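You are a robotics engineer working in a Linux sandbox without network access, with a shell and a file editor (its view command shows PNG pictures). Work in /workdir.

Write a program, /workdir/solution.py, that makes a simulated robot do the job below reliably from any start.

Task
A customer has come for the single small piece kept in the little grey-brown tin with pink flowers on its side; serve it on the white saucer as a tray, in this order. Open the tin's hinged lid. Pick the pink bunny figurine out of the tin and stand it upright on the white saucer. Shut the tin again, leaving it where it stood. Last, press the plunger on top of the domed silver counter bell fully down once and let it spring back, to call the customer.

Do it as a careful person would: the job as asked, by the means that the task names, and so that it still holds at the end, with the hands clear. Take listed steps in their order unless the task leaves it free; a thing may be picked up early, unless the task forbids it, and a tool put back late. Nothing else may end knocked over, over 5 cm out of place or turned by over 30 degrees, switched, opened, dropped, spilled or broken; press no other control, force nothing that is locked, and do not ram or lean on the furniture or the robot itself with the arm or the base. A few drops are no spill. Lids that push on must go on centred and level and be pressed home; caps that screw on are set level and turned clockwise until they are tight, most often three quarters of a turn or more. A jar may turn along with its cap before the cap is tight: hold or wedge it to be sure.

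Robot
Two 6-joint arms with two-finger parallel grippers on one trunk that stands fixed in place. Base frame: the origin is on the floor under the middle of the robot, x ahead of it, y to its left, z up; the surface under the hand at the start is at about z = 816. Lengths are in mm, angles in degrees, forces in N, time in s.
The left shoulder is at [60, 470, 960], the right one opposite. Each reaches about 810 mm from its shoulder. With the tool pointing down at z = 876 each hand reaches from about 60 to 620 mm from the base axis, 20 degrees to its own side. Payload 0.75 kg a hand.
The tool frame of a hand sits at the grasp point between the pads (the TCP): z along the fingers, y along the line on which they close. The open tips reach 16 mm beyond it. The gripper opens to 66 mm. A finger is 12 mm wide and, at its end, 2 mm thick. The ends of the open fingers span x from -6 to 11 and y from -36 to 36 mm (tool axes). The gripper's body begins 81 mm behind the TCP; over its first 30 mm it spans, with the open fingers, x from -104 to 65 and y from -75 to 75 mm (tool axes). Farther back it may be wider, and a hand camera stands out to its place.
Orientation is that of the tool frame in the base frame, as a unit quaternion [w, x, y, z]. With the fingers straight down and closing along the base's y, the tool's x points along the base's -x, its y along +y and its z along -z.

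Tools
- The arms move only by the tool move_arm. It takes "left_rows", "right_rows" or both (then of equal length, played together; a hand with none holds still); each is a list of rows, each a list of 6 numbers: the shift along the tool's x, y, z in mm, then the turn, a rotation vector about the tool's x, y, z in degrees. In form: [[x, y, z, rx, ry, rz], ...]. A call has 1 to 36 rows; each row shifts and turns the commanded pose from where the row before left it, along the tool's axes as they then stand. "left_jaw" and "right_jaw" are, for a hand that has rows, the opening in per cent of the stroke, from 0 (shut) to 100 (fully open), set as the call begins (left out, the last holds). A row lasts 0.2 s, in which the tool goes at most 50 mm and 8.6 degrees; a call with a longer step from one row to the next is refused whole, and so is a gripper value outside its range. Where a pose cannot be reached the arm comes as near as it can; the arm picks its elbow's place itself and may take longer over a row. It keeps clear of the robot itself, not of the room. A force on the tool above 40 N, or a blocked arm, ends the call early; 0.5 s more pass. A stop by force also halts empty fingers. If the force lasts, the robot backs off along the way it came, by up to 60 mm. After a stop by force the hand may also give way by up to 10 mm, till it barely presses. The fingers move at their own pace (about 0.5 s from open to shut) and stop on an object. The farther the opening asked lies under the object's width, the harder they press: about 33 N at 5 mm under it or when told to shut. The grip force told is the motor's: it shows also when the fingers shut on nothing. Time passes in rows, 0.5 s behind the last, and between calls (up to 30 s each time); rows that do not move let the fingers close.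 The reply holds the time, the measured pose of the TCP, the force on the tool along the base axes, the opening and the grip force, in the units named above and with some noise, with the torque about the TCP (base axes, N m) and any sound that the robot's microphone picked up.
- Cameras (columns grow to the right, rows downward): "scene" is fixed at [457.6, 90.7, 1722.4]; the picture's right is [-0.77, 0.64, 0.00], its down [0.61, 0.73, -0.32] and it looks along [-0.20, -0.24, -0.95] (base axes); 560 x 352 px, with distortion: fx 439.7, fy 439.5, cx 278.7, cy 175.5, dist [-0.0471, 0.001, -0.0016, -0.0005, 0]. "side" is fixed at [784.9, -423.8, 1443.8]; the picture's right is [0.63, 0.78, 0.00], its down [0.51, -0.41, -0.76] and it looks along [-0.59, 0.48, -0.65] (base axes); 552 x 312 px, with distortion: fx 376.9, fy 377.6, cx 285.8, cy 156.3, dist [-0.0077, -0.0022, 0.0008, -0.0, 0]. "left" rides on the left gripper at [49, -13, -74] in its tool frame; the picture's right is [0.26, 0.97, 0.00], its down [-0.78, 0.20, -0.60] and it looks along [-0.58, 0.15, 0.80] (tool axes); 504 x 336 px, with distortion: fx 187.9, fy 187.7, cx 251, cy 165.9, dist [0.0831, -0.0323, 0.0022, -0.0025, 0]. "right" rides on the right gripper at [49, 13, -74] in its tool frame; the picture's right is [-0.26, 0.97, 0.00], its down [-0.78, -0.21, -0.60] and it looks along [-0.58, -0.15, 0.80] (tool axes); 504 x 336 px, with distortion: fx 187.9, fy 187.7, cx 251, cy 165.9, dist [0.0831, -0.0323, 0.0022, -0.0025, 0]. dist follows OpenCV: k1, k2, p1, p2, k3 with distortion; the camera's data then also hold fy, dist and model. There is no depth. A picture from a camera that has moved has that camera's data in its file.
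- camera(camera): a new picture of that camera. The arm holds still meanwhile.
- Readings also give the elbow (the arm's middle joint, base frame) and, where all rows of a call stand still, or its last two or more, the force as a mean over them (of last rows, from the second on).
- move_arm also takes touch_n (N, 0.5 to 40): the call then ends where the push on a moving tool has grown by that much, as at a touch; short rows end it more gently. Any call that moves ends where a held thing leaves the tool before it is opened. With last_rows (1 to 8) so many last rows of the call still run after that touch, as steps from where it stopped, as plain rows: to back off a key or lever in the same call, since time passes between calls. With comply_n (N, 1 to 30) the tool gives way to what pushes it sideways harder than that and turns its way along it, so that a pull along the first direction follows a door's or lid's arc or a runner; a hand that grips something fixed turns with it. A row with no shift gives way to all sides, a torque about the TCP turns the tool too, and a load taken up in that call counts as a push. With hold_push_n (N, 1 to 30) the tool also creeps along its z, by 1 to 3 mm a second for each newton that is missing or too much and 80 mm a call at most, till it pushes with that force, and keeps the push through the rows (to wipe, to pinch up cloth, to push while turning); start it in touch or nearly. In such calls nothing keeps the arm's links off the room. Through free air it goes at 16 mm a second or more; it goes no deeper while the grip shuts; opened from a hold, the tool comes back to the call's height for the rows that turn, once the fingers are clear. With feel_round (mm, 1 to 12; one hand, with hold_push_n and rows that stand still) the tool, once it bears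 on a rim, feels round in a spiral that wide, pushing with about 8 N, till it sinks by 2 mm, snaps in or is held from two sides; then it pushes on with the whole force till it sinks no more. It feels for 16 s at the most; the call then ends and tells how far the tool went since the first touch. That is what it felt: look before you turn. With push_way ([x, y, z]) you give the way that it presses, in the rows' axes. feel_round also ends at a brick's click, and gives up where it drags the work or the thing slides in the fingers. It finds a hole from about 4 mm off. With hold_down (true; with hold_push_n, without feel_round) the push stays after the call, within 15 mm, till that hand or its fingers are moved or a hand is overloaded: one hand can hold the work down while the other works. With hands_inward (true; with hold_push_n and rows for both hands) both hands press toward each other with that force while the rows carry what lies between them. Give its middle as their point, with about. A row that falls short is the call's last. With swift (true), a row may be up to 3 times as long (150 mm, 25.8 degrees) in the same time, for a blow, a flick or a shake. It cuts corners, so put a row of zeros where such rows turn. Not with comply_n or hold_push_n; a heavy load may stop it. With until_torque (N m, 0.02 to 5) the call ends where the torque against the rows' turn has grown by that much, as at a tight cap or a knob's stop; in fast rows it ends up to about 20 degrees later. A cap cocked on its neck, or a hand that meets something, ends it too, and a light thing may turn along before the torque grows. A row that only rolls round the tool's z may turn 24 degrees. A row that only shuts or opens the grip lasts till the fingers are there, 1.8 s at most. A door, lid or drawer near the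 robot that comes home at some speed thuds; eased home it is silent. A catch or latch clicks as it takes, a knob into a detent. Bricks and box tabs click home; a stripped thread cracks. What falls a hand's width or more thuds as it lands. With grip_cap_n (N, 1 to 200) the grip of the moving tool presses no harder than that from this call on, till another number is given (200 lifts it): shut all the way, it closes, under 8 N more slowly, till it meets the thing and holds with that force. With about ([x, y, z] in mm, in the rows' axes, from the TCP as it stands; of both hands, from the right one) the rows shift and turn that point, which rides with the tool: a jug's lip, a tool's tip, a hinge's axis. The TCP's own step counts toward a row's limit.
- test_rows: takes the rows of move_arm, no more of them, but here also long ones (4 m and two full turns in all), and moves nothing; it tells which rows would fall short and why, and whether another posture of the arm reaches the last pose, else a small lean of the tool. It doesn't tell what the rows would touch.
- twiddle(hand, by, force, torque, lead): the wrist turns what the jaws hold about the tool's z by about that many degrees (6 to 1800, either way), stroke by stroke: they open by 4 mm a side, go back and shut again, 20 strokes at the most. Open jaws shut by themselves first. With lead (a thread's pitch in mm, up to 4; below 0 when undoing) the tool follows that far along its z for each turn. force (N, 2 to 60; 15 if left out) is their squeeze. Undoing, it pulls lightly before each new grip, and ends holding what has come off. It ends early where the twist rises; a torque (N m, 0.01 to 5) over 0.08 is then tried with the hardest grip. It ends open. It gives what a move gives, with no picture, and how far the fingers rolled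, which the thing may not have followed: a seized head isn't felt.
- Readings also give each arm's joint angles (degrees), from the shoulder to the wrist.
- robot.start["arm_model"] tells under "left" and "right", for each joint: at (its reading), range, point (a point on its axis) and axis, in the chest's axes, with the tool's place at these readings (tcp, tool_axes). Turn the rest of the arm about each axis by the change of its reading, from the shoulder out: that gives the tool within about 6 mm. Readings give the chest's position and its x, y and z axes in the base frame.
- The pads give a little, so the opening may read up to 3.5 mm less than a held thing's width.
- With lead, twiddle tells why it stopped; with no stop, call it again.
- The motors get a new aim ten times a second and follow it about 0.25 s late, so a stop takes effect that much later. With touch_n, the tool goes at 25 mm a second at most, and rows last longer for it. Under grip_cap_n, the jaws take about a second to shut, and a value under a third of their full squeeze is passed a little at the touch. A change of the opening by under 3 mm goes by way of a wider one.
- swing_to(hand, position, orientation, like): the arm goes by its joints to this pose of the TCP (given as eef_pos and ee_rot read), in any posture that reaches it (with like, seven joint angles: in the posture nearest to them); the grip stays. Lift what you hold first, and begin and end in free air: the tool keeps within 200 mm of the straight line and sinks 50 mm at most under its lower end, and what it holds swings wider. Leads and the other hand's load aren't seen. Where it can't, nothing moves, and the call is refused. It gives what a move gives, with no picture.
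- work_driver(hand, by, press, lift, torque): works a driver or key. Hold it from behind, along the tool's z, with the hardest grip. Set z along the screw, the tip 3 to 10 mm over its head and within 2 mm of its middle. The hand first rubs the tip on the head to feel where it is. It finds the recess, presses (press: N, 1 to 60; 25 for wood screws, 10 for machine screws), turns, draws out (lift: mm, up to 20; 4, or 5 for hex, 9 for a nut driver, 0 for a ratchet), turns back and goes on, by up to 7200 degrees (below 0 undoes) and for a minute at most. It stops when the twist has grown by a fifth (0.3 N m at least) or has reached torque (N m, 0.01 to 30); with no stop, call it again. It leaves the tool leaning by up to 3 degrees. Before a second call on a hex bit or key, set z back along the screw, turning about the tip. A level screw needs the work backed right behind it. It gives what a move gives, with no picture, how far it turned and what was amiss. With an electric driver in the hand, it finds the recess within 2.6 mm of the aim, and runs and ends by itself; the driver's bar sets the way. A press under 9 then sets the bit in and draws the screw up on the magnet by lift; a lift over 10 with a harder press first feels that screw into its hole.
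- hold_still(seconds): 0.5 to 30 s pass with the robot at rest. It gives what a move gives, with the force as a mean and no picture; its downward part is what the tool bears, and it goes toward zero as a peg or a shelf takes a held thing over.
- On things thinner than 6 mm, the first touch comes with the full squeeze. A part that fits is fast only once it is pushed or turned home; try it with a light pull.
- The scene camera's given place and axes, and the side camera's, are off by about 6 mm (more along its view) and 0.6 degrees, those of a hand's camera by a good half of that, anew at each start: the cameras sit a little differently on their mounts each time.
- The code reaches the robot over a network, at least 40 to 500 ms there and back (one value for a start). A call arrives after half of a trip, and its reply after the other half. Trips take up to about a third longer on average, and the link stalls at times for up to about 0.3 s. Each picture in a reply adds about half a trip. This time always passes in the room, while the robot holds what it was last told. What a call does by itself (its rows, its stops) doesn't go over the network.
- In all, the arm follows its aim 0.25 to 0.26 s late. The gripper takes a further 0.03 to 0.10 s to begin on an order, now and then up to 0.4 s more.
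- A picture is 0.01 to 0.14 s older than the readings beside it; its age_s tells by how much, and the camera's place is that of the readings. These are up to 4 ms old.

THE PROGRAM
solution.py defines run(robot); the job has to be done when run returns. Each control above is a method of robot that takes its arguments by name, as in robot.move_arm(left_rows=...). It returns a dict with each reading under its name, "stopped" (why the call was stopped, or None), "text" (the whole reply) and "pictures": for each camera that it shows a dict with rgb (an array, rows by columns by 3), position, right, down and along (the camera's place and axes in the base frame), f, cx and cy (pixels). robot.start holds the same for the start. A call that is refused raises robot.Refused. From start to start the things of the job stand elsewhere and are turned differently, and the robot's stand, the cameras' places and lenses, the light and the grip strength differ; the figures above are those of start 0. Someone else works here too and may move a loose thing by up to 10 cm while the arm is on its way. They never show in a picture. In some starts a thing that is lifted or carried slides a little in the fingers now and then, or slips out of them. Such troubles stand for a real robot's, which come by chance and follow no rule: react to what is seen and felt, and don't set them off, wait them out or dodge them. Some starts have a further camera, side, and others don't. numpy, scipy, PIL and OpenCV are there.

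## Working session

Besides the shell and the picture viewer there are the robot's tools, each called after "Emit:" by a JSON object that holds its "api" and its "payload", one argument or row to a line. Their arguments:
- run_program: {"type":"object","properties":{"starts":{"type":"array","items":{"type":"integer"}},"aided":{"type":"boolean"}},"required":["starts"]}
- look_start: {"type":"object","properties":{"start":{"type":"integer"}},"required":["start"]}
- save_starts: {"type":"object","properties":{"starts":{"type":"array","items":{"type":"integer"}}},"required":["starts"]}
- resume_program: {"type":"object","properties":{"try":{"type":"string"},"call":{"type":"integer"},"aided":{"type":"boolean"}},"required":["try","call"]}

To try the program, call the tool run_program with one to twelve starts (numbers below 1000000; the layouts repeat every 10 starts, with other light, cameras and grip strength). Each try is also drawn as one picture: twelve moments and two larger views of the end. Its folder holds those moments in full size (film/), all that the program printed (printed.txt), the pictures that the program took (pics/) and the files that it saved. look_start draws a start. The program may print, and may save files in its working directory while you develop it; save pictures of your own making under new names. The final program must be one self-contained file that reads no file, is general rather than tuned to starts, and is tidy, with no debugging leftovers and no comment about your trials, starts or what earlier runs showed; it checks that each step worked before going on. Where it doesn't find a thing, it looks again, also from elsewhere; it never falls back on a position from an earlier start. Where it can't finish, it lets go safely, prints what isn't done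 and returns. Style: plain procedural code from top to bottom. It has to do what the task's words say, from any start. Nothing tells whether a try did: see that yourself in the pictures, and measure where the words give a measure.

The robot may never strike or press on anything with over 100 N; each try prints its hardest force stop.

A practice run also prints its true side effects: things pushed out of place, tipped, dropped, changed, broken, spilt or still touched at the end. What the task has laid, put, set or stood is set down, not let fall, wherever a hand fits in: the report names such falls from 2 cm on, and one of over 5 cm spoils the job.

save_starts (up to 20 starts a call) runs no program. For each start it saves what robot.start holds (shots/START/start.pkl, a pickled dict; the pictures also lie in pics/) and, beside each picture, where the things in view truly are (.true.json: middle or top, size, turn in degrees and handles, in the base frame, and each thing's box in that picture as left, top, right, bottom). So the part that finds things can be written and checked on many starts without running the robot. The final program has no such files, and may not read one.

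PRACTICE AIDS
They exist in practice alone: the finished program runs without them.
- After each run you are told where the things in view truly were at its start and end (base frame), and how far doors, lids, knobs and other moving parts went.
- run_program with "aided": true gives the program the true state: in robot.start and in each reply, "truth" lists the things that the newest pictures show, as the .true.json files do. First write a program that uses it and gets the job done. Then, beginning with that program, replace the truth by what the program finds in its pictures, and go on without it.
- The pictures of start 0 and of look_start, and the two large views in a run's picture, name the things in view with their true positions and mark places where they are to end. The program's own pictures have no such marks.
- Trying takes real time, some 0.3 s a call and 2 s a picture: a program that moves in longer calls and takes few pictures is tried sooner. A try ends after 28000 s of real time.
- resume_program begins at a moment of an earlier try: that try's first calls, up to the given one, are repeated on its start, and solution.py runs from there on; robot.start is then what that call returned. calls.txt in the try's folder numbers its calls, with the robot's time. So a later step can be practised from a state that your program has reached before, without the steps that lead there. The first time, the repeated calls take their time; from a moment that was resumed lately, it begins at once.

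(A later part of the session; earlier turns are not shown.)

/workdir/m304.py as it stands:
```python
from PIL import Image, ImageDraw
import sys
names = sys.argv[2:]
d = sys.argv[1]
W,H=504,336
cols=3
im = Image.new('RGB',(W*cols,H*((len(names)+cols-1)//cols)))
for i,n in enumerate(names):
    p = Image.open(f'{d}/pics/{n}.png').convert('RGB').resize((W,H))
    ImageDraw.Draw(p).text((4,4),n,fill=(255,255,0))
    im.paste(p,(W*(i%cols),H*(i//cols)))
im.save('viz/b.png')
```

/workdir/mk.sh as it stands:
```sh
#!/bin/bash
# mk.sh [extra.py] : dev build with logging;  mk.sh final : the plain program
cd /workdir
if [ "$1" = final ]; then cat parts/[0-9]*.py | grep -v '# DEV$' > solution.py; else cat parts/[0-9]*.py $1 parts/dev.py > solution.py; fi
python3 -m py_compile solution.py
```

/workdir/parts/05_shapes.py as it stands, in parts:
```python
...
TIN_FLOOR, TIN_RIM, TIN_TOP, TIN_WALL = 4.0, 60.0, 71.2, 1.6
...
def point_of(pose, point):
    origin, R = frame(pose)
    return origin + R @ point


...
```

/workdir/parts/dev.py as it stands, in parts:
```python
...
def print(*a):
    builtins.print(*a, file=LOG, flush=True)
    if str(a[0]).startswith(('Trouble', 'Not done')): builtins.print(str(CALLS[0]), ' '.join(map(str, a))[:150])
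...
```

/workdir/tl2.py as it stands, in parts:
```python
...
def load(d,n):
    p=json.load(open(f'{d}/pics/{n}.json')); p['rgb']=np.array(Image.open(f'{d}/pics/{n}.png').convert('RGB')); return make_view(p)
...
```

Emit:
{"api": "resume_program", "payload": {
  "try": "043_start304",
  "call": 51,
  "aided": false
}}

```text
start 304: the program ran to its end; ended at 323 s after 67 calls; force stops 0; side effects: none; picture: runs/044_start304/film.png
truly, at the start (base frame, mm): floral tin lid middle [420.0, -50.0, 884.0], turned to -0.0 degrees (shut 0.0, open 100.0); saucer middle [369.0, -224.0, 826.0], turned 152.0 degrees; bell plunger middle [380.0, 120.0, 873.0], slid to -0.0 (shut 0.0, open 6.0); counter bell middle [380.0, 120.0, 839.0], turned -90.0 degrees; floral tin middle [419.0, -50.0, 846.0], turned -90.0 degrees; rubber price stamp middle [540.0, -190.0, 855.0], turned -90.0 degrees; piggy bank middle [618.0, 104.0, 874.0], turned -70.0 degrees; dip dish middle [580.0, -70.0, 831.0], turned -90.0 degrees; tag drawer middle [397.0, 42.0, 706.0], slid to 0.0 (shut 0.0, open 340.0); pad of price tickets middle [555.0, -300.0, 821.0], turned -90.0 degrees; ball of wrapping paper middle [680.0, -184.0, 830.0]; coin middle [672.0, -85.0, 817.0], turned 50.0 degrees; ink pad middle [544.0, -445.0, 823.0], turned -90.0 degrees; coin middle [685.0, -20.0, 817.0], turned -90.0 degrees; coin middle [700.0, -55.0, 817.0], turned -20.0 degrees
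truly, at the end (base frame, mm): floral tin lid middle [420.0, -50.0, 884.0], turned to -0.0 degrees (shut 0.0, open 100.0); pink bunny figurine middle [367.0, -223.0, 850.0], turned -97.0 degrees; saucer middle [369.0, -224.0, 826.0], turned 152.0 degrees; bell plunger middle [380.0, 119.0, 873.0], slid to -0.0 (shut 0.0, open 6.0); ink pad middle [544.0, -445.0, 823.0], turned -90.0 degrees; sponge middle [560.0, -570.0, 832.0]; cloth drawer middle [397.0, -562.0, 706.0], slid to 0.0 (shut 0.0, open 340.0); pad of price tickets middle [555.0, -300.0, 821.0], turned -90.0 degrees; ink pad lid middle [616.0, -445.0, 819.0], turned to 180.0 degrees (shut 0.0, open 180.0); counter bell middle [380.0, 119.0, 839.0], turned -90.0 degrees
truly, parts that move: floral tin lid turns from 0 (shut) to 100 (open) degrees: -0 at the start, -0 to 97.9 on the way, -0 at the end; bell plunger slides from 0 (shut) to 6 (open) mm: -0 at the start, -0 to 6 on the way, -0 at the end; tag drawer slides from 0 (shut) to 340 (open) mm: 0 at the start, 0 to 0 on the way, 0 at the end; cloth drawer slides from 0 (shut) to 340 (open) mm: 0 at the start, 0 to 0 on the way, 0 at the end; ink pad lid turns from 0 (shut) to 180 (open) degrees: 180 at the start, 180 to 180 on the way, 180 at the end; kitchen scale tare button slides from 0 (shut) to 2 (open) mm: -0 at the start, -0 to -0 on the way, -0 at the end
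```

```bash
cd /workdir && grep -v "miss" runs/044_start304/log.txt | cut -c1-170 | head -30; cut -c1-100 runs/044_start304/calls.txt | sed -n 38,60p; ls runs/044_start304/pics | head -40
```

```text
1 PIC left
2 PIC right
3 PIC scene
4 PIC side
5 r t139 25 [ 265.8 -483.1 1057.4] F [ 2.  1. -6.] gap 66.2 0.1  
6 PIC scene
== open_tin
7 r t154 26 [417.6 -56.4 967.4] F [-11. -17.  -5.] gap 66.2 0.0  
8 PIC right
   seen tin [417.8 -50.7 816.    0.    0.    0.2  96.9] support 1.00 offset [ 1.1  0.1  0.2 -3.3 -0.1 -0.4]
9 r t166 6 [379.9 -49.8 973.7] F [11. 18.  2.] gap 66.2 0.1  
10 PIC right
   seen tin [419.4 -49.7 815.9  -0.    0.1   0.3  96.9] support 1.00 offset [ 1.1  0.   0.3 -3.5 -0.3 -0.3]
== serve_bunny
11 r t168 3 [379.8 -51.8 973.6] F [ 9. 15. -0.] gap 66.2 0.1  
12 PIC right
   seen tin [419.4 -49.6 816.    0.    0.1   0.3  96.9] support 1.00 offset [ 1.2  0.   0.3 -3.6 -0.3 -0.3]
   bunny in tin [423.9 -52.4 820.   -0.3   0.1  -5.8   0. ] support 0.88
13 r t172 8 [425.6 -52.9 922.6] F [-14. -17.  -3.] gap 46.1 0.0  
14 PIC right
   seen tin [418.2 -50.1 816.1   0.1  -0.1   0.1  96.9] support 1.00 offset [ 1.2  0.2  0.1 -3.7  0.1  0.1]
   bunny in tin [422.1 -52.5 820.5   0.7   0.1  -5.1   0. ] support 0.95
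15 r t176 7 [421.8 -53.9 901.4] F [2. 3. 6.] gap 46.1 0.1  
16 PIC right
   seen tin [417.  -50.6 816.1   0.1  -0.1   0.   96.9] support 1.00 offset [ 1.3  0.2  0.  -3.7  0.2  0.2]
17 r t180 14 [422.5 -53.  861.7] F [1. 2. 5.] gap 46.1 0.0  
18 PIC right
19 r t182 4 [422.5 -53.  860.5] F [ -8. -10.   3.] gap 33.7 19.0  
20 PIC right
21 r t189 25 [422.8 -52.4 941.7] F [12. 14. -1.] gap 33.7 19.2  
38 104.0 s move_arm
39 104.1 s camera
40 107.5 s move_arm
41 107.8 s camera
42 111.9 s move_arm
43 114.0 s move_arm
44 119.5 s move_arm
45 121.0 s move_arm
46 121.9 s move_arm
47 123.7 s move_arm
48 124.6 s move_arm
49 127.5 s move_arm
50 129.2 s move_arm
51 131.3 s move_arm
52 131.6 s camera
53 132.1 s camera
54 132.5 s camera
55 132.9 s camera
56 138.9 s move_arm
57 139.1 s camera
58 153.6 s move_arm
59 153.9 s camera
60 165.7 s move_arm
069_left.json
069_left.png
070_right.json
070_right.png
071_scene.json
071_scene.png
072_side.json
072_side.png
074_scene.json
074_scene.png
077_right.json
077_right.png
080_right.json
080_right.png
082_right.json
082_right.png
084_right.json
084_right.png
087_right.json
087_right.png
089_right.json
089_right.png
091_right.json
091_right.png
096_right.json
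096_right.png
098_right.json
098_right.png
105_right.json
105_right.png
112_right.json
112_right.png
115_right.json
115_right.png
118_right.json
118_right.png
121_right.json
121_right.png
130_right.json
130_right.png
```

```bash
cd /workdir && cat ex12.py > ex13.py && cat >> ex13.py <<'EOF'

_bunny_in_tin = bunny_in_tin
def bunny_in_tin(world, view):
    pose = _bunny_in_tin(world, view)
    return None if pose is None else np.r_[point_of(world['tin'], [0, -32, TIN_FLOOR]), pose[3:]]
EOF
./mk.sh ex13.py
```

```text
(no output)
```

Emit:
{"api": "resume_program", "payload": {
  "try": "043_start304",
  "call": 51,
  "aided": false
}}

```text
start 304: the program ran to its end; ended at 187 s after 20 calls; force stops 0; side effects: pink bunny was dropped, not set down; pink bunny figurine was let fall 6 cm into its place; picture: runs/045_start304/film.png
truly, at the start (base frame, mm): floral tin lid middle [420.0, -50.0, 884.0], turned to -0.0 degrees (shut 0.0, open 100.0); saucer middle [369.0, -224.0, 826.0], turned 152.0 degrees; bell plunger middle [380.0, 120.0, 873.0], slid to -0.0 (shut 0.0, open 6.0); counter bell middle [380.0, 120.0, 839.0], turned -90.0 degrees; floral tin middle [419.0, -50.0, 846.0], turned -90.0 degrees; rubber price stamp middle [540.0, -190.0, 855.0], turned -90.0 degrees; piggy bank middle [618.0, 104.0, 874.0], turned -70.0 degrees; dip dish middle [580.0, -70.0, 831.0], turned -90.0 degrees; tag drawer middle [397.0, 42.0, 706.0], slid to 0.0 (shut 0.0, open 340.0); pad of price tickets middle [555.0, -300.0, 821.0], turned -90.0 degrees; ball of wrapping paper middle [680.0, -184.0, 830.0]; coin middle [672.0, -85.0, 817.0], turned 50.0 degrees; ink pad middle [544.0, -445.0, 823.0], turned -90.0 degrees; coin middle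 [685.0, -20.0, 817.0], turned -90.0 degrees; coin middle [700.0, -55.0, 817.0], turned -20.0 degrees
truly, at the end (base frame, mm): floral tin lid middle [450.0, -50.0, 895.0], turned to 97.8 degrees (shut 0.0, open 100.0); pink bunny figurine middle [420.0, -53.0, 847.0], turned -95.0 degrees; saucer middle [369.0, -224.0, 826.0], turned 152.0 degrees; bell plunger middle [380.0, 120.0, 873.0], slid to -0.0 (shut 0.0, open 6.0); ink pad middle [544.0, -445.0, 823.0], turned -90.0 degrees; sponge middle [560.0, -570.0, 832.0]; cloth drawer middle [397.0, -562.0, 706.0], slid to 0.0 (shut 0.0, open 340.0); pad of price tickets middle [555.0, -300.0, 821.0], turned -90.0 degrees; ink pad lid middle [616.0, -445.0, 819.0], turned to 180.0 degrees (shut 0.0, open 180.0); counter bell middle [380.0, 120.0, 839.0], turned -90.0 degrees
truly, parts that move: floral tin lid turns from 0 (shut) to 100 (open) degrees: -0 at the start, -0 to 97.8 on the way, 97.8 at the end; bell plunger slides from 0 (shut) to 6 (open) mm: -0 at the start, -0 to -0 on the way, -0 at the end; tag drawer slides from 0 (shut) to 340 (open) mm: 0 at the start, 0 to 0 on the way, 0 at the end; cloth drawer slides from 0 (shut) to 340 (open) mm: 0 at the start, 0 to 0 on the way, 0 at the end; ink pad lid turns from 0 (shut) to 180 (open) degrees: 180 at the start, 180 to 180 on the way, 180 at the end
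14 Trouble: no finger fits between the bunny and the tin's end.
19 Not done: standing the bunny on the saucer, shutting the tin, ringing the bell.
```

```bash
cd /workdir && ./mk.sh final && diff old/final_043.py solution.py; grep -nE "DEV|pickle|truth|_plain_run|log\.txt" solution.py; tail -5 solution.py
```

```text
1108a1109,1110
>     if room < gap / 2 + 6:
>         raise Impasse("no finger fits between the bunny and the tin's end")
            break
    for action in (leave_bunny_on_counter, leave_bunny_here):
        if holder(world) is not None:
            attempt(world, action)
    attempt(world, park_both)
```

Emit:
{"api": "run_program", "payload": {
  "starts": [410,411,412,413,414,415,416,417,418,419],
  "aided": false
}}

```text
start 410: the program ran to its end; ended at 253 s after 85 calls; force stops 0; side effects: none; picture: runs/046_start410/film.png
truly, at the start (base frame, mm): floral tin lid middle [420.0, -50.0, 884.0], turned to -0.0 degrees (shut 0.0, open 100.0); saucer middle [326.0, -228.0, 826.0], turned 171.0 degrees; bell plunger middle [380.0, 120.0, 873.0], slid to -0.0 (shut 0.0, open 6.0); rubber price stamp middle [540.0, -190.0, 855.0], turned -90.0 degrees; pad of price tickets middle [555.0, -300.0, 821.0], turned -90.0 degrees; counter bell middle [380.0, 120.0, 839.0], turned -90.0 degrees; floral tin middle [419.0, -50.0, 846.0], turned -90.0 degrees; ink pad middle [544.0, -445.0, 823.0], turned -90.0 degrees; dip dish middle [580.0, -70.0, 831.0], turned -90.0 degrees; ink pad lid middle [616.0, -445.0, 819.0], turned to 180.0 degrees (shut 0.0, open 180.0); ball of wrapping paper middle [680.0, -184.0, 830.0]; kitchen scale tare button middle [714.0, -385.0, 835.0], slid to -0.0 (shut 0.0, open 2.0); sponge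 middle [560.0, -570.0, 832.0]; tag drawer middle [397.0, 42.0, 706.0], slid to 0.0 (shut 0.0, open 340.0); piggy bank middle [618.0, 104.0, 874.0], turned -70.0 degrees; coin middle [700.0, -55.0, 817.0], turned -20.0 degrees
truly, at the end (base frame, mm): floral tin lid middle [421.0, -50.0, 884.0], turned to -0.0 degrees (shut 0.0, open 100.0); pink bunny figurine middle [324.0, -227.0, 850.0], turned -91.0 degrees; saucer middle [326.0, -228.0, 826.0], turned 171.0 degrees; bell plunger middle [381.0, 119.0, 873.0], slid to -0.0 (shut 0.0, open 6.0); ink pad middle [544.0, -445.0, 823.0], turned -90.0 degrees; sponge middle [560.0, -570.0, 832.0]; cloth drawer middle [397.0, -562.0, 706.0], slid to 0.0 (shut 0.0, open 340.0); pad of price tickets middle [555.0, -300.0, 821.0], turned -90.0 degrees; ink pad lid middle [616.0, -445.0, 819.0], turned to 180.0 degrees (shut 0.0, open 180.0); counter bell middle [381.0, 119.0, 839.0], turned -90.0 degrees
truly, parts that move: floral tin lid turns from 0 (shut) to 100 (open) degrees: -0 at the start, -0 to 100 on the way, -0 at the end; bell plunger slides from 0 (shut) to 6 (open) mm: -0 at the start, -0 to 6 on the way, -0 at the end; ink pad lid turns from 0 (shut) to 180 (open) degrees: 180 at the start, 180 to 180 on the way, 180 at the end; kitchen scale tare button slides from 0 (shut) to 2 (open) mm: -0 at the start, -0 to -0 on the way, -0 at the end; tag drawer slides from 0 (shut) to 340 (open) mm: 0 at the start, 0 to 0 on the way, 0 at the end; cloth drawer slides from 0 (shut) to 340 (open) mm: 0 at the start, 0 to 0 on the way, 0 at the end

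start 411: the program ran to its end; ended at 381 s after 129 calls; force stops 0; side effects: none; picture: runs/046_start411/film.png
truly, at the start (base frame, mm): floral tin lid middle [470.0, 50.0, 884.0], turned to -0.0 degrees (shut 0.0, open 100.0); saucer middle [409.0, -228.0, 826.0], turned -4.0 degrees; bell plunger middle [430.0, 220.0, 873.0], slid to -0.0 (shut 0.0, open 6.0); counter bell middle [430.0, 220.0, 839.0], turned -90.0 degrees; piggy bank middle [668.0, 204.0, 874.0], turned -70.0 degrees; floral tin middle [469.0, 50.0, 846.0], turned -90.0 degrees; rubber price stamp middle [590.0, -90.0, 855.0], turned -90.0 degrees; tag drawer middle [447.0, 142.0, 706.0], slid to 0.0 (shut 0.0, open 340.0); pad of price tickets middle [605.0, -200.0, 821.0], turned -90.0 degrees; dip dish middle [630.0, 30.0, 831.0], turned -90.0 degrees; ink pad middle [594.0, -345.0, 823.0], turned -90.0 degrees; coin middle [735.0, 80.0, 817.0], turned -90.0 degrees; coin middle [722.0, 15.0, 817.0], turned 50.0 degrees
truly, at the end (base frame, mm): floral tin lid middle [468.0, 53.0, 884.0], turned to -0.0 degrees (shut 0.0, open 100.0); pink bunny figurine middle [409.0, -226.0, 850.0], turned -89.0 degrees; saucer middle [409.0, -228.0, 826.0], turned -4.0 degrees; bell plunger middle [430.0, 220.0, 873.0], slid to -0.0 (shut 0.0, open 6.0); counter bell middle [430.0, 220.0, 839.0], turned -90.0 degrees; cloth drawer middle [447.0, -462.0, 706.0], slid to 0.0 (shut 0.0, open 340.0); sponge middle [610.0, -470.0, 832.0]; ink pad middle [594.0, -345.0, 823.0], turned -90.0 degrees
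truly, parts that move: floral tin lid turns from 0 (shut) to 100 (open) degrees: -0 at the start, -0 to 98.3 on the way, -0 at the end; bell plunger slides from 0 (shut) to 6 (open) mm: -0 at the start, -0 to 6 on the way, -0 at the end; tag drawer slides from 0 (shut) to 340 (open) mm: 0 at the start, 0 to 0 on the way, 0 at the end; cloth drawer slides from 0 (shut) to 340 (open) mm: 0 at the start, 0 to 0 on the way, 0 at the end; ink pad lid turns from 0 (shut) to 180 (open) degrees: 180 at the start, 180 to 180 on the way, 180 at the end; kitchen scale tare button slides from 0 (shut) to 2 (open) mm: -0 at the start, -0 to -0 on the way, -0 at the end
Trouble: the bunny is not as it was.

start 412: the program ran to its end; ended at 255 s after 89 calls; force stops 0; side effects: none; picture: runs/046_start412/film.png
truly, at the start (base frame, mm): floral tin lid middle [420.0, -50.0, 884.0], turned to -0.0 degrees (shut 0.0, open 100.0); saucer middle [337.0, -232.0, 826.0], turned 149.0 degrees; bell plunger middle [380.0, 120.0, 873.0], slid to -0.0 (shut 0.0, open 6.0); counter bell middle [380.0, 120.0, 839.0], turned -90.0 degrees; floral tin middle [419.0, -50.0, 846.0], turned -90.0 degrees; rubber price stamp middle [540.0, -190.0, 855.0], turned -90.0 degrees; pad of price tickets middle [555.0, -300.0, 821.0], turned -90.0 degrees; piggy bank middle [618.0, 104.0, 874.0], turned -70.0 degrees; ink pad middle [544.0, -445.0, 823.0], turned -90.0 degrees; tag drawer middle [397.0, 42.0, 706.0], slid to 0.0 (shut 0.0, open 340.0); dip dish middle [580.0, -70.0, 831.0], turned -90.0 degrees; ink pad lid middle [616.0, -445.0, 819.0], turned to 180.0 degrees (shut 0.0, open 180.0); ball of wrapping paper middle [680.0, -184.0, 830.0]; kitchen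 scale tare button middle [714.0, -385.0, 835.0], slid to -0.0 (shut 0.0, open 2.0); coin middle [672.0, -85.0, 817.0], turned 50.0 degrees; sponge middle [560.0, -570.0, 832.0]
truly, at the end (base frame, mm): floral tin lid middle [422.0, -55.0, 884.0], turned to -0.0 degrees (shut 0.0, open 100.0); pink bunny figurine middle [337.0, -230.0, 850.0], turned -93.0 degrees; saucer middle [337.0, -232.0, 826.0], turned 149.0 degrees; bell plunger middle [380.0, 120.0, 873.0], slid to -0.0 (shut 0.0, open 6.0); ink pad middle [544.0, -445.0, 823.0], turned -90.0 degrees; sponge middle [560.0, -570.0, 832.0]; cloth drawer middle [397.0, -562.0, 706.0], slid to 0.0 (shut 0.0, open 340.0); pad of price tickets middle [555.0, -300.0, 821.0], turned -90.0 degrees; ink pad lid middle [616.0, -445.0, 819.0], turned to 180.0 degrees (shut 0.0, open 180.0); counter bell middle [380.0, 120.0, 839.0], turned -90.0 degrees
truly, parts that move: floral tin lid turns from 0 (shut) to 100 (open) degrees: -0 at the start, -0 to 96.6 on the way, -0 at the end; bell plunger slides from 0 (shut) to 6 (open) mm: -0 at the start, -0 to 6 on the way, -0 at the end; tag drawer slides from 0 (shut) to 340 (open) mm: 0 at the start, 0 to 0 on the way, 0 at the end; ink pad lid turns from 0 (shut) to 180 (open) degrees: 180 at the start, 180 to 180 on the way, 180 at the end; kitchen scale tare button slides from 0 (shut) to 2 (open) mm: -0 at the start, -0 to -0 on the way, -0 at the end; cloth drawer slides from 0 (shut) to 340 (open) mm: 0 at the start, 0 to 0 on the way, 0 at the end

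start 413: the program ran to its end; ended at 270 s after 89 calls; force stops 0; side effects: none; picture: runs/046_start413/film.png
truly, at the start (base frame, mm): floral tin lid middle [420.0, 0.0, 884.0], turned to -0.0 degrees (shut 0.0, open 100.0); saucer middle [367.0, -286.0, 826.0], turned 123.0 degrees; bell plunger middle [380.0, 170.0, 873.0], slid to -0.0 (shut 0.0, open 6.0); counter bell middle [380.0, 170.0, 839.0], turned -90.0 degrees; floral tin middle [419.0, 0.0, 846.0], turned -90.0 degrees; rubber price stamp middle [540.0, -140.0, 855.0], turned -90.0 degrees; pad of price tickets middle [555.0, -250.0, 821.0], turned -90.0 degrees; piggy bank middle [618.0, 154.0, 874.0], turned -70.0 degrees; tag drawer middle [397.0, 92.0, 706.0], slid to 0.0 (shut 0.0, open 340.0); dip dish middle [580.0, -20.0, 831.0], turned -90.0 degrees; ink pad middle [544.0, -395.0, 823.0], turned -90.0 degrees; ball of wrapping paper middle [680.0, -134.0, 830.0]; coin middle [672.0, -35.0, 817.0], turned 50.0 degrees; coin middle [685.0, 30.0, 817.0], turned -90.0 degrees; ink pad lid middle [616.0, -395.0, 819.0], turned to 180.0 degrees (shut 0.0, open 180.0)
truly, at the end (base frame, mm): floral tin lid middle [418.0, 2.0, 884.0], turned to -0.0 degrees (shut 0.0, open 100.0); pink bunny figurine middle [367.0, -285.0, 850.0], turned -93.0 degrees; saucer middle [367.0, -286.0, 826.0], turned 123.0 degrees; bell plunger middle [380.0, 170.0, 873.0], slid to -0.0 (shut 0.0, open 6.0); sponge middle [560.0, -520.0, 832.0]; ink pad middle [544.0, -395.0, 823.0], turned -90.0 degrees; cloth drawer middle [397.0, -512.0, 706.0], slid to 0.0 (shut 0.0, open 340.0); counter bell middle [380.0, 170.0, 839.0], turned -90.0 degrees; ink pad lid middle [616.0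, -395.0, 819.0], turned to 180.0 degrees (shut 0.0, open 180.0); pad of price tickets middle [555.0, -250.0, 821.0], turned -90.0 degrees
truly, parts that move: floral tin lid turns from 0 (shut) to 100 (open) degrees: -0 at the start, -0 to 98.2 on the way, -0 at the end; bell plunger slides from 0 (shut) to 6 (open) mm: -0 at the start, -0 to 6 on the way, -0 at the end; tag drawer slides from 0 (shut) to 340 (open) mm: 0 at the start, 0 to 0 on the way, 0 at the end; ink pad lid turns from 0 (shut) to 180 (open) degrees: 180 at the start, 180 to 180 on the way, 180 at the end; cloth drawer slides from 0 (shut) to 340 (open) mm: 0 at the start, 0 to 0 on the way, 0 at the end; cash box lid turns from 0 (shut) to 100 (open) degrees: -0 at the start, -0 to -0 on the way, -0 at the end; kitchen scale tare button slides from 0 (shut) to 2 (open) mm: -0 at the start, -0 to -0 on the way, -0 at the end

start 414: the program ran to its end; ended at 341 s after 118 calls; force stops 0; side effects: none; picture: runs/046_start414/film.png
truly, at the start (base frame, mm): floral tin lid middle [420.0, -50.0, 884.0], turned to -0.0 degrees (shut 0.0, open 100.0); saucer middle [369.0, -224.0, 826.0], turned 152.0 degrees; bell plunger middle [380.0, 120.0, 873.0], slid to -0.0 (shut 0.0, open 6.0); counter bell middle [380.0, 120.0, 839.0], turned -90.0 degrees; rubber price stamp middle [540.0, -190.0, 855.0], turned -90.0 degrees; pad of price tickets middle [555.0, -300.0, 821.0], turned -90.0 degrees; floral tin middle [419.0, -50.0, 846.0], turned -90.0 degrees; ink pad middle [544.0, -445.0, 823.0], turned -90.0 degrees; piggy bank middle [618.0, 104.0, 874.0], turned -70.0 degrees; dip dish middle [580.0, -70.0, 831.0], turned -90.0 degrees; tag drawer middle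 [397.0, 42.0, 706.0], slid to 0.0 (shut 0.0, open 340.0); ball of wrapping paper middle [680.0, -184.0, 830.0]; ink pad lid middle [616.0, -445.0, 819.0], turned to 180.0 degrees (shut 0.0, open 180.0); coin middle [672.0, -85.0, 817.0], turned 50.0 degrees; kitchen scale tare button middle [714.0, -385.0, 835.0], slid to -0.0 (shut 0.0, open 2.0); sponge middle [560.0, -570.0, 832.0]
truly, at the end (base frame, mm): floral tin lid middle [422.0, -53.0, 884.0], turned to -0.0 degrees (shut 0.0, open 100.0); pink bunny figurine middle [334.0, -265.0, 850.0], turned 37.0 degrees; saucer middle [327.0, -268.0, 826.0], turned 156.0 degrees; bell plunger middle [380.0, 120.0, 873.0], slid to -0.0 (shut 0.0, open 6.0); ink pad middle [544.0, -445.0, 823.0], turned -90.0 degrees; sponge middle [560.0, -570.0, 832.0]; cloth drawer middle [397.0, -562.0, 706.0], slid to 0.0 (shut 0.0, open 340.0); pad of price tickets middle [555.0, -300.0, 821.0], turned -90.0 degrees; ink pad lid middle [616.0, -445.0, 819.0], turned to 180.0 degrees (shut 0.0, open 180.0); counter bell middle [380.0, 120.0, 839.0], turned -90.0 degrees; rubber price stamp middle [540.0, -190.0, 855.0], turned -90.0 degrees
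truly, parts that move: floral tin lid turns from 0 (shut) to 100 (open) degrees: -0 at the start, -0 to 95.3 on the way, -0 at the end; bell plunger slides from 0 (shut) to 6 (open) mm: -0 at the start, -0 to 6 on the way, -0 at the end; tag drawer slides from 0 (shut) to 340 (open) mm: 0 at the start, 0 to 0 on the way, 0 at the end; ink pad lid turns from 0 (shut) to 180 (open) degrees: 180 at the start, 180 to 180 on the way, 180 at the end; kitchen scale tare button slides from 0 (shut) to 2 (open) mm: -0 at the start, -0 to -0 on the way, -0 at the end; cloth drawer slides from 0 (shut) to 340 (open) mm: 0 at the start, 0 to 0 on the way, 0 at the end
Trouble: the bunny slipped out of the fingers.

start 415: the program ran to its end; ended at 278 s after 85 calls; force stops 0; side effects: none; picture: runs/046_start415/film.png
truly, at the start (base frame, mm): floral tin lid middle [470.0, 0.0, 884.0], turned to -0.0 degrees (shut 0.0, open 100.0); saucer middle [418.0, -221.0, 826.0], turned 168.0 degrees; bell plunger middle [430.0, 170.0, 873.0], slid to -0.0 (shut 0.0, open 6.0); counter bell middle [430.0, 170.0, 839.0], turned -90.0 degrees; floral tin middle [469.0, 0.0, 846.0], turned -90.0 degrees; rubber price stamp middle [590.0, -140.0, 855.0], turned -90.0 degrees; pad of price tickets middle [605.0, -250.0, 821.0], turned -90.0 degrees; tag drawer middle [447.0, 92.0, 706.0], slid to 0.0 (shut 0.0, open 340.0); ink pad middle [594.0, -395.0, 823.0], turned -90.0 degrees; piggy bank middle [668.0, 154.0, 874.0], turned -70.0 degrees; dip dish middle [630.0, -20.0, 831.0], turned -90.0 degrees; ink pad lid middle [666.0, -395.0, 819.0], turned to 180.0 degrees (shut 0.0, open 180.0); ball of wrapping paper middle [730.0, -134.0, 830.0]; sponge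 middle [610.0, -520.0, 832.0]; coin middle [722.0, -35.0, 817.0], turned 50.0 degrees
truly, at the end (base frame, mm): floral tin lid middle [471.0, -2.0, 884.0], turned to -0.0 degrees (shut 0.0, open 100.0); pink bunny figurine middle [418.0, -221.0, 850.0], turned -91.0 degrees; saucer middle [418.0, -221.0, 826.0], turned 168.0 degrees; bell plunger middle [430.0, 170.0, 873.0], slid to -0.0 (shut 0.0, open 6.0); cloth drawer middle [447.0, -512.0, 706.0], slid to 0.0 (shut 0.0, open 340.0); counter bell middle [430.0, 170.0, 839.0], turned -90.0 degrees; ink pad middle [594.0, -395.0, 823.0], turned -90.0 degrees; sponge middle [610.0, -520.0, 832.0]
truly, parts that move: floral tin lid turns from 0 (shut) to 100 (open) degrees: -0 at the start, -0 to 99.6 on the way, -0 at the end; bell plunger slides from 0 (shut) to 6 (open) mm: -0 at the start, -0 to 6 on the way, -0 at the end; tag drawer slides from 0 (shut) to 340 (open) mm: 0 at the start, 0 to 0 on the way, 0 at the end; ink pad lid turns from 0 (shut) to 180 (open) degrees: 180 at the start, 180 to 180 on the way, 180 at the end; cloth drawer slides from 0 (shut) to 340 (open) mm: 0 at the start, 0 to 0 on the way, 0 at the end; kitchen scale tare button slides from 0 (shut) to 2 (open) mm: -0 at the start, -0 to -0 on the way, -0 at the end

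start 416: the program ran to its end; ended at 386 s after 125 calls; force stops 0; side effects: none; picture: runs/046_start416/film.png
truly, at the start (base frame, mm): floral tin lid middle [420.0, 50.0, 884.0], turned to -0.0 degrees (shut 0.0, open 100.0); saucer middle [388.0, -282.0, 826.0], turned 57.0 degrees; bell plunger middle [380.0, 220.0, 873.0], slid to -0.0 (shut 0.0, open 6.0); counter bell middle [380.0, 220.0, 839.0], turned -90.0 degrees; floral tin middle [419.0, 50.0, 846.0], turned -90.0 degrees; piggy bank middle [619.0, 204.0, 874.0], turned -70.0 degrees; tag drawer middle [397.0, 142.0, 706.0], slid to 0.0 (shut 0.0, open 340.0); dip dish middle [580.0, 30.0, 831.0], turned -90.0 degrees; rubber price stamp middle [540.0, -90.0, 855.0], turned -90.0 degrees; pad of price tickets middle [555.0, -200.0, 821.0], turned -90.0 degrees; coin middle [685.0, 80.0, 817.0], turned -90.0 degrees; coin middle [672.0, 15.0, 817.0], turned 50.0 degrees; coin middle [700.0, 45.0, 817.0], turned -20.0 degrees
truly, at the end (base frame, mm): floral tin lid middle [422.0, 54.0, 884.0], turned to -0.0 degrees (shut 0.0, open 100.0); pink bunny figurine middle [386.0, -283.0, 850.0], turned -94.0 degrees; saucer middle [388.0, -282.0, 826.0], turned 58.0 degrees; bell plunger middle [380.0, 220.0, 873.0], slid to -0.0 (shut 0.0, open 6.0); counter bell middle [380.0, 220.0, 839.0], turned -90.0 degrees; sponge middle [560.0, -470.0, 832.0]; cloth drawer middle [397.0, -462.0, 706.0], slid to 0.0 (shut 0.0, open 340.0); ink pad middle [544.0, -345.0, 823.0], turned -90.0 degrees; cash box lid middle [608.0, -670.0, 888.0], turned to -0.0 degrees (shut 0.0, open 100.0); ink pad lid middle [616.0, -345.0, 819.0], turned to 180.0 degrees (shut 0.0, open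 180.0)
truly, parts that move: floral tin lid turns from 0 (shut) to 100 (open) degrees: -0 at the start, -0 to 96.1 on the way, -0 at the end; bell plunger slides from 0 (shut) to 6 (open) mm: -0 at the start, -0 to 6 on the way, -0 at the end; tag drawer slides from 0 (shut) to 340 (open) mm: 0 at the start, 0 to 0 on the way, 0 at the end; cloth drawer slides from 0 (shut) to 340 (open) mm: 0 at the start, 0 to 0 on the way, 0 at the end; cash box lid turns from 0 (shut) to 100 (open) degrees: -0 at the start, -0 to -0 on the way, -0 at the end; ink pad lid turns from 0 (shut) to 180 (open) degrees: 180 at the start, 180 to 180 on the way, 180 at the end; kitchen scale tare button slides from 0 (shut) to 2 (open) mm: -0 at the start, -0 to -0 on the way, -0 at the end

start 417: the program ran to its end; ended at 371 s after 121 calls; force stops 0; side effects: none; picture: runs/046_start417/film.png
truly, at the start (base frame, mm): floral tin lid middle [520.0, 50.0, 884.0], turned to -0.0 degrees (shut 0.0, open 100.0); saucer middle [424.0, -185.0, 826.0], turned -2.0 degrees; bell plunger middle [480.0, 220.0, 873.0], slid to -0.0 (shut 0.0, open 6.0); counter bell middle [480.0, 220.0, 839.0], turned -90.0 degrees; floral tin middle [519.0, 50.0, 846.0], turned -90.0 degrees; rubber price stamp middle [640.0, -90.0, 855.0], turned -90.0 degrees; pad of price tickets middle [655.0, -200.0, 821.0], turned -90.0 degrees; tag drawer middle [497.0, 142.0, 706.0], slid to 0.0 (shut 0.0, open 340.0); piggy bank middle [718.0, 204.0, 874.0], turned -70.0 degrees; dip dish middle [680.0, 30.0, 831.0], turned -90.0 degrees; ink pad middle [644.0, -345.0, 823.0], turned -90.0 degrees
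truly, at the end (base frame, mm): floral tin lid middle [524.0, 51.0, 884.0], turned to -0.0 degrees (shut 0.0, open 100.0); pink bunny figurine middle [423.0, -183.0, 850.0], turned -89.0 degrees; saucer middle [424.0, -185.0, 826.0], turned -2.0 degrees; bell plunger middle [481.0, 219.0, 873.0], slid to -0.0 (shut 0.0, open 6.0); counter bell middle [481.0, 219.0, 839.0], turned -90.0 degrees; cloth drawer middle [497.0, -462.0, 706.0], slid to 0.0 (shut 0.0, open 340.0)
truly, parts that move: floral tin lid turns from 0 (shut) to 100 (open) degrees: -0 at the start, -0 to 96.7 on the way, -0 at the end; bell plunger slides from 0 (shut) to 6 (open) mm: -0 at the start, -0 to 6 on the way, -0 at the end; tag drawer slides from 0 (shut) to 340 (open) mm: 0 at the start, 0 to 0 on the way, 0 at the end; cloth drawer slides from 0 (shut) to 340 (open) mm: 0 at the start, 0 to 0 on the way, 0 at the end; ink pad lid turns from 0 (shut) to 180 (open) degrees: 180 at the start, 180 to 180 on the way, 180 at the end

start 418: the program ran to its end; ended at 278 s after 82 calls; force stops 0; side effects: none; picture: runs/046_start418/film.png
truly, at the start (base frame, mm): floral tin lid middle [420.0, 0.0, 884.0], turned to -0.0 degrees (shut 0.0, open 100.0); saucer middle [330.0, -213.0, 826.0], turned -127.0 degrees; bell plunger middle [380.0, 170.0, 873.0], slid to -0.0 (shut 0.0, open 6.0); counter bell middle [380.0, 170.0, 839.0], turned -90.0 degrees; floral tin middle [419.0, 0.0, 846.0], turned -90.0 degrees; rubber price stamp middle [540.0, -140.0, 855.0], turned -90.0 degrees; piggy bank middle [618.0, 154.0, 874.0], turned -70.0 degrees; tag drawer middle [397.0, 92.0, 706.0], slid to 0.0 (shut 0.0, open 340.0); dip dish middle [580.0,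 -20.0, 831.0], turned -90.0 degrees; pad of price tickets middle [555.0, -250.0, 821.0], turned -90.0 degrees; ball of wrapping paper middle [680.0, -134.0, 830.0]; coin middle [672.0, -35.0, 817.0], turned 50.0 degrees; ink pad middle [544.0, -395.0, 823.0], turned -90.0 degrees; coin middle [685.0, 30.0, 817.0], turned -90.0 degrees; coin middle [700.0, -5.0, 817.0], turned -20.0 degrees
truly, at the end (base frame, mm): floral tin lid middle [418.0, 3.0, 884.0], turned to -0.0 degrees (shut 0.0, open 100.0); pink bunny figurine middle [328.0, -212.0, 850.0], turned -91.0 degrees; saucer middle [330.0, -213.0, 826.0], turned -127.0 degrees; bell plunger middle [380.0, 170.0, 873.0], slid to -0.0 (shut 0.0, open 6.0); sponge middle [560.0, -520.0, 832.0]; ink pad middle [544.0, -395.0, 823.0], turned -90.0 degrees; cloth drawer middle [397.0, -512.0, 706.0], slid to 0.0 (shut 0.0, open 340.0); counter bell middle [380.0, 170.0, 839.0], turned -90.0 degrees; ink pad lid middle [616.0, -395.0, 819.0], turned to 180.0 degrees (shut 0.0, open 180.0); pad of price tickets middle [555.0, -250.0, 821.0], turned -90.0 degrees; cash box lid middle [608.0, -720.0, 888.0], turned to -0.0 degrees (shut 0.0, open 100.0)
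truly, parts that move: floral tin lid turns from 0 (shut) to 100 (open) degrees: -0 at the start, -0 to 99.3 on the way, -0 at the end; bell plunger slides from 0 (shut) to 6 (open) mm: -0 at the start, -0 to 6 on the way, -0 at the end; tag drawer slides from 0 (shut) to 340 (open) mm: 0 at the start, 0 to 0 on the way, 0 at the end; cloth drawer slides from 0 (shut) to 340 (open) mm: 0 at the start, 0 to 0 on the way, 0 at the end; ink pad lid turns from 0 (shut) to 180 (open) degrees: 180 at the start, 180 to 180 on the way, 180 at the end; cash box lid turns from 0 (shut) to 100 (open) degrees: -0 at the start, -0 to -0 on the way, -0 at the end; kitchen scale tare button slides from 0 (shut) to 2 (open) mm: -0 at the start, -0 to -0 on the way, -0 at the end

start 419: the program ran to its end; ended at 336 s after 116 calls; force stops 0; side effects: none; picture: runs/046_start419/film.png
truly, at the start (base frame, mm): floral tin lid middle [470.0, 0.0, 884.0], turned to -0.0 degrees (shut 0.0, open 100.0); saucer middle [421.0, -254.0, 826.0], turned 13.0 degrees; bell plunger middle [430.0, 170.0, 873.0], slid to -0.0 (shut 0.0, open 6.0); floral tin middle [469.0, 0.0, 846.0], turned -90.0 degrees; counter bell middle [430.0, 170.0, 839.0], turned -90.0 degrees; rubber price stamp middle [590.0, -140.0, 855.0], turned -90.0 degrees; pad of price tickets middle [605.0, -250.0, 821.0], turned -90.0 degrees; dip dish middle [630.0, -20.0, 831.0], turned -90.0 degrees; tag drawer middle [447.0, 92.0, 706.0], slid to 0.0 (shut 0.0, open 340.0); ink pad middle [594.0, -395.0, 823.0], turned -90.0 degrees; ball of wrapping paper middle [730.0, -134.0, 830.0]
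truly, at the end (base frame, mm): floral tin lid middle [470.0, 0.0, 884.0], turned to -0.0 degrees (shut 0.0, open 100.0); pink bunny figurine middle [419.0, -253.0, 850.0], turned -88.0 degrees; saucer middle [421.0, -254.0, 826.0], turned 13.0 degrees; bell plunger middle [430.0, 170.0, 873.0], slid to -0.0 (shut 0.0, open 6.0); cloth drawer middle [447.0, -512.0, 706.0], slid to 0.0 (shut 0.0, open 340.0); ink pad middle [594.0, -395.0, 823.0], turned -90.0 degrees; sponge middle [610.0, -520.0, 832.0]; counter bell middle [430.0, 170.0, 839.0], turned -90.0 degrees
truly, parts that move: floral tin lid turns from 0 (shut) to 100 (open) degrees: -0 at the start, -0 to 95 on the way, -0 at the end; bell plunger slides from 0 (shut) to 6 (open) mm: -0 at the start, -0 to 6 on the way, -0 at the end; tag drawer slides from 0 (shut) to 340 (open) mm: 0 at the start, 0 to 0 on the way, 0 at the end; cloth drawer slides from 0 (shut) to 340 (open) mm: 0 at the start, 0 to 0 on the way, 0 at the end; ink pad lid turns from 0 (shut) to 180 (open) degrees: 180 at the start, 180 to 180 on the way, 180 at the end; kitchen scale tare button slides from 0 (shut) to 2 (open) mm: -0 at the start, -0 to -0 on the way, -0 at the end
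```

View /workdir/runs/046_start414/film.png

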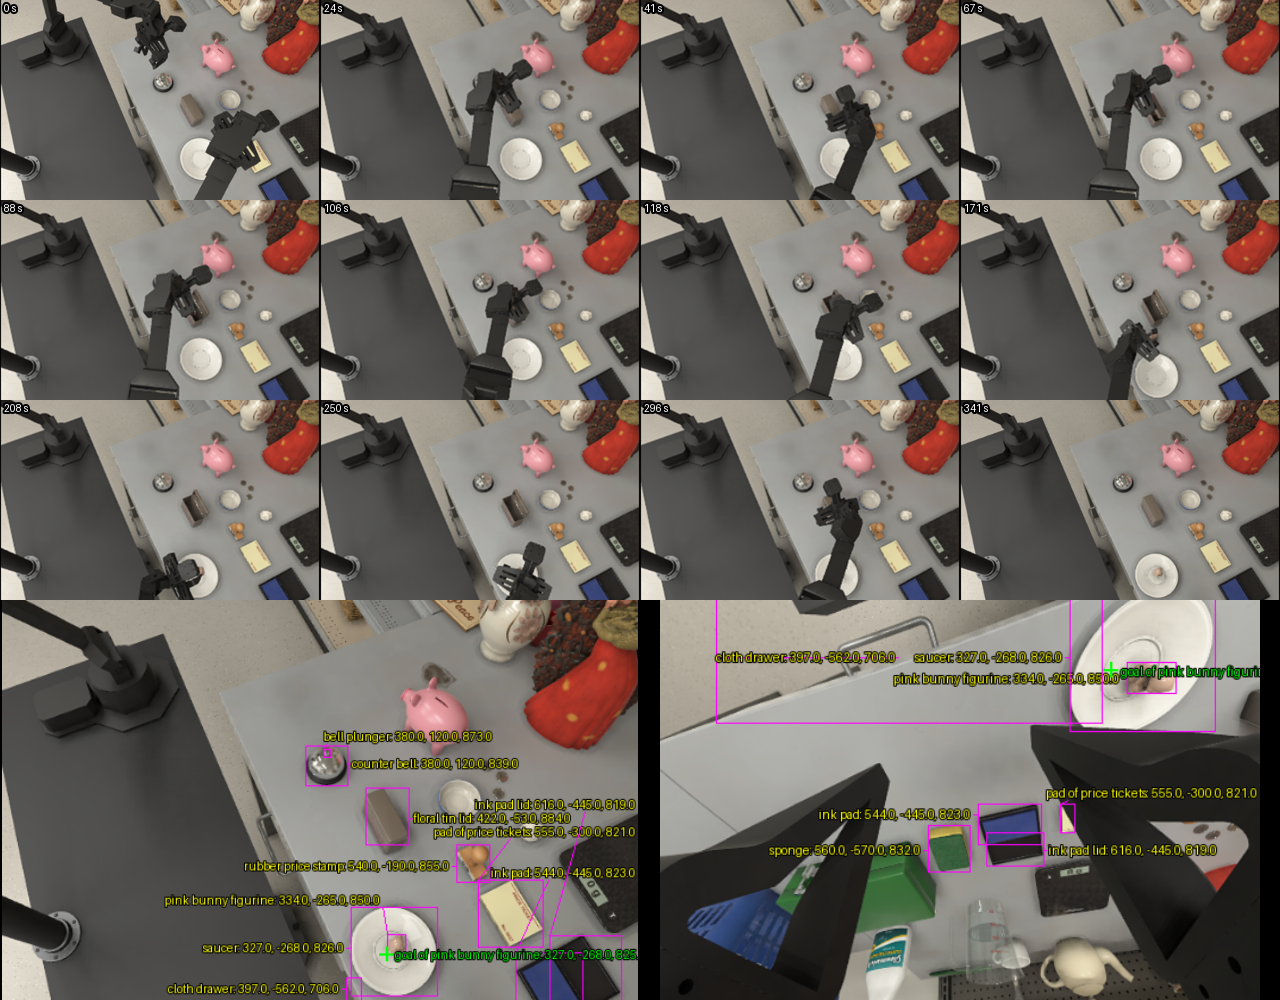

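```bash
cd /workdir && cp solution.py old/final_046.py && mkdir -p old/parts8 && cp parts/*.py old/parts8/ && for s in 414 411 419; do echo $s; ls runs/046_start$s/pics | grep png | sed 's/.png//' | tr '\n' ' '; echo; done; ls runs/046_start414/film
```

```text
414
000_left 000_right 000_scene 000_side 004_scene 007_right 011_right 013_right 016_right 021_right 030_right 033_right 041_right 043_right 046_right 051_right 066_right 069_right 074_right 078_right 088_right 090_right 094_right 096_right 113_right 116_right 119_right 122_right 131_right 135_left 137_left 139_left 
411
000_left 000_right 000_scene 000_side 004_scene 007_left 011_left 013_left 016_left 023_left 033_left 036_left 044_left 046_left 049_scene 052_left 054_left 057_left 064_left 067_left 083_right 086_right 090_right 099_right 102_right 106_right 108_right 115_right 117_right 130_right 132_right 136_left 138_left 148_left 150_left 152_left 154_left 
419
000_left 000_right 000_scene 000_side 004_scene 007_left 011_left 013_left 016_left 021_left 032_left 035_left 043_left 045_left 048_scene 051_left 053_left 056_left 063_left 066_left 084_right 087_right 091_right 093_right 099_right 101_right 113_right 115_right 119_left 122_left 131_left 133_left 136_left 138_left 
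00_0s.png
01_24s.png
02_41s.png
03_67s.png
04_88s.png
05_106s.png
06_118s.png
07_171s.png
08_208s.png
09_250s.png
10_296s.png
11_341s.png
```

```bash
cd /workdir && python3 m304.py runs/046_start414 051_right 066_right 069_right 074_right 078_right 088_right 090_right 094_right 096_right && python3 - <<'EOF'
import json
for n in '046 051 066 069 074 078 088 090 094 096 113'.split():
    p=json.load(open(f'/workdir/runs/046_start414/pics/{n}_right.json')); print(n,p['position'],p['along'])
EOF
sed -n 38,82p runs/046_start414/calls.txt | tr '\n' ';'
```

```text
046 [363.8, -40.5, 982.2] [0.726, -0.1625, -0.6682]
051 [364.8, -38.7, 963.5] [0.7257, -0.1666, -0.6675]
066 [303.9, -137.8, 1019.5] [0.8002, -0.1826, -0.5713]
069 [292.8, -201.4, 1020.0] [0.7023, 0.4685, -0.536]
074 [365.5, -164.5, 977.6] [-0.1572, 0.1814, -0.9707]
078 [366.4, -161.8, 960.9] [-0.1686, 0.1725, -0.9705]
088 [262.0, -211.0, 1028.3] [0.801, -0.1831, -0.57]
090 [216.1, -253.3, 1028.7] [0.8038, -0.1711, -0.5698]
094 [230.4, -259.4, 902.4] [0.9698, -0.243, -0.0211]
096 [228.0, -262.4, 883.4] [0.9722, -0.2297, 0.0446]
113 [215.9, -245.7, 1017.4] [0.7997, -0.1816, -0.5723]
38 98.8 s move_arm;39 98.8 s camera;40 102.8 s move_arm;41 104.0 s move_arm;42 105.8 s move_arm;43 111.4 s move_arm;44 114.5 s move_arm;45 115.8 s move_arm;46 116.6 s move_arm;47 118.1 s move_arm;48 118.9 s move_arm;49 121.3 s move_arm;50 123.3 s move_arm;51 123.4 s camera;52 134.3 s move_arm;53 134.3 s camera;54 161.8 s move_arm;55 165.6 s move_arm;56 168.8 s move_arm;57 168.9 s camera;58 171.0 s move_arm;59 172.2 s move_arm;60 172.2 s camera;61 175.8 s move_arm;62 176.9 s move_arm;63 179.1 s move_arm;64 181.5 s move_arm;65 184.8 s move_arm;66 192.4 s move_arm;67 197.0 s move_arm;68 197.1 s camera;69 199.6 s move_arm;70 199.6 s camera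;71 207.5 s move_arm;72 209.4 s move_arm;73 209.5 s camera;74 212.9 s move_arm;75 213.0 s camera;76 216.0 s move_arm;77 217.1 s move_arm;78 218.3 s move_arm;79 219.5 s move_arm;80 220.6 s move_arm;81 221.8 s move_arm;82 222.9 s move_arm;
```

View /workdir/viz/b.png

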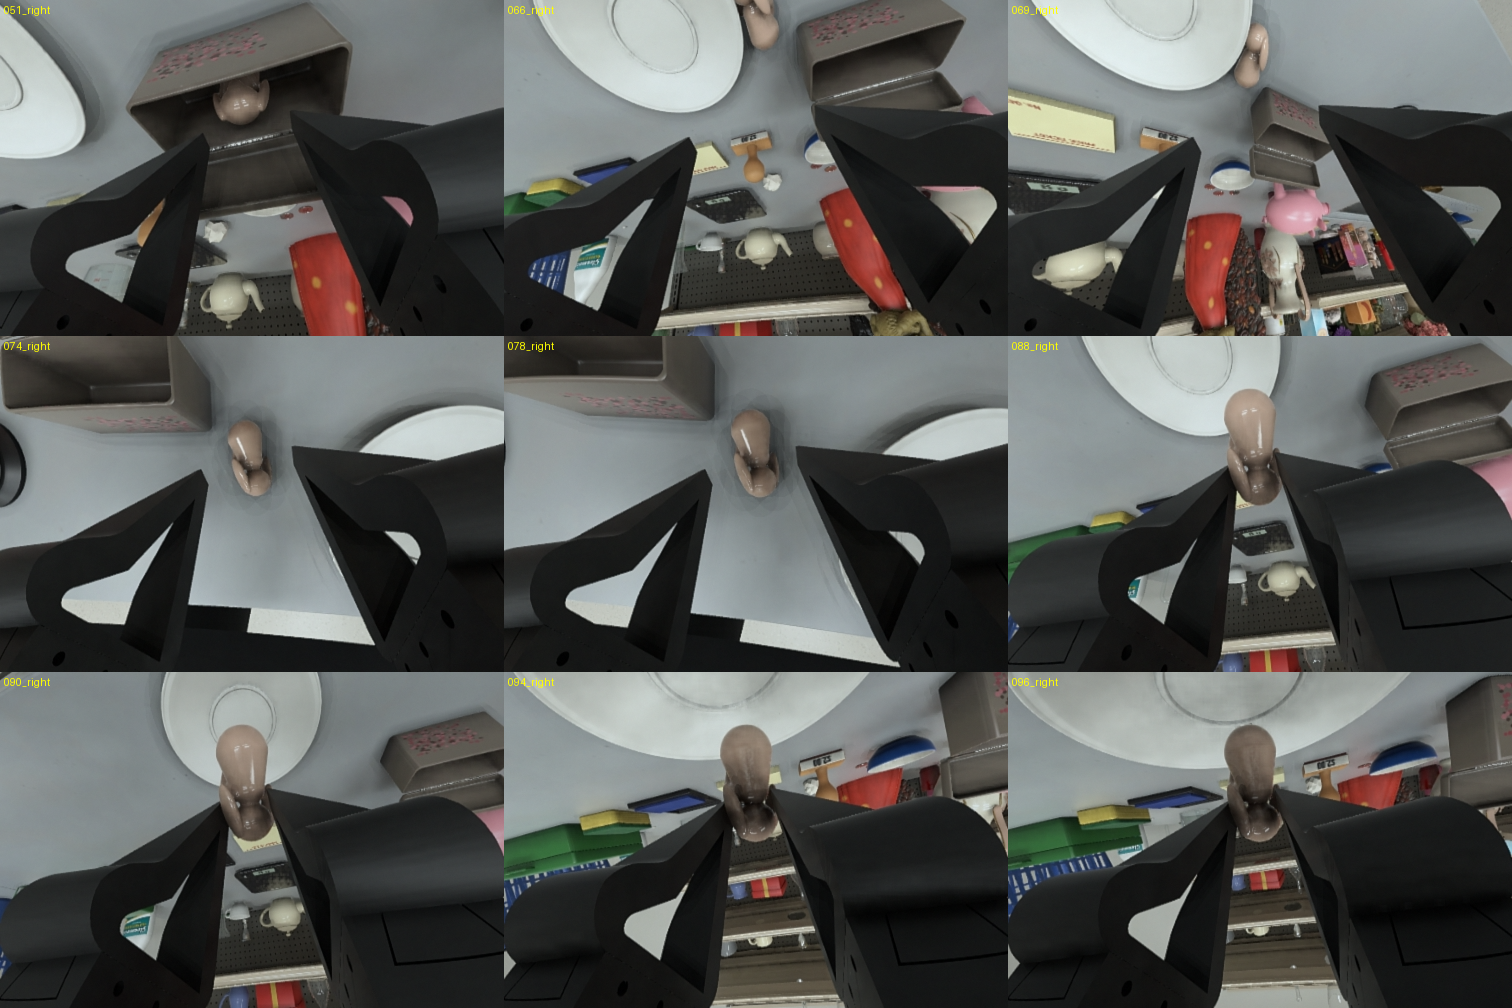

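```bash
cd /workdir && python3 m304.py runs/046_start411 067_left 083_right 086_right 090_right 099_right 102_right 106_right 108_right 115_right && python3 - <<'EOF'
import json
for n in '083 086 090 099 102 106 108'.split():
    p=json.load(open(f'/workdir/runs/046_start411/pics/{n}_right.json')); print(n,p['position'],p['along'])
EOF
```

```text
083 [262.1, 32.0, 1009.4] [0.8369, -0.169, -0.5205]
086 [287.6, -46.9, 1016.6] [0.6971, 0.4834, -0.5295]
090 [303.5, 43.7, 966.6] [0.7408, -0.241, -0.627]
099 [259.5, 36.9, 1019.4] [0.8359, -0.1499, -0.528]
102 [244.3, -16.0, 1016.4] [0.6988, 0.4808, -0.5296]
106 [249.9, 77.6, 946.5] [0.8779, -0.256, -0.4048]
108 [246.9, 76.5, 930.0] [0.8764, -0.2625, -0.4037]
```

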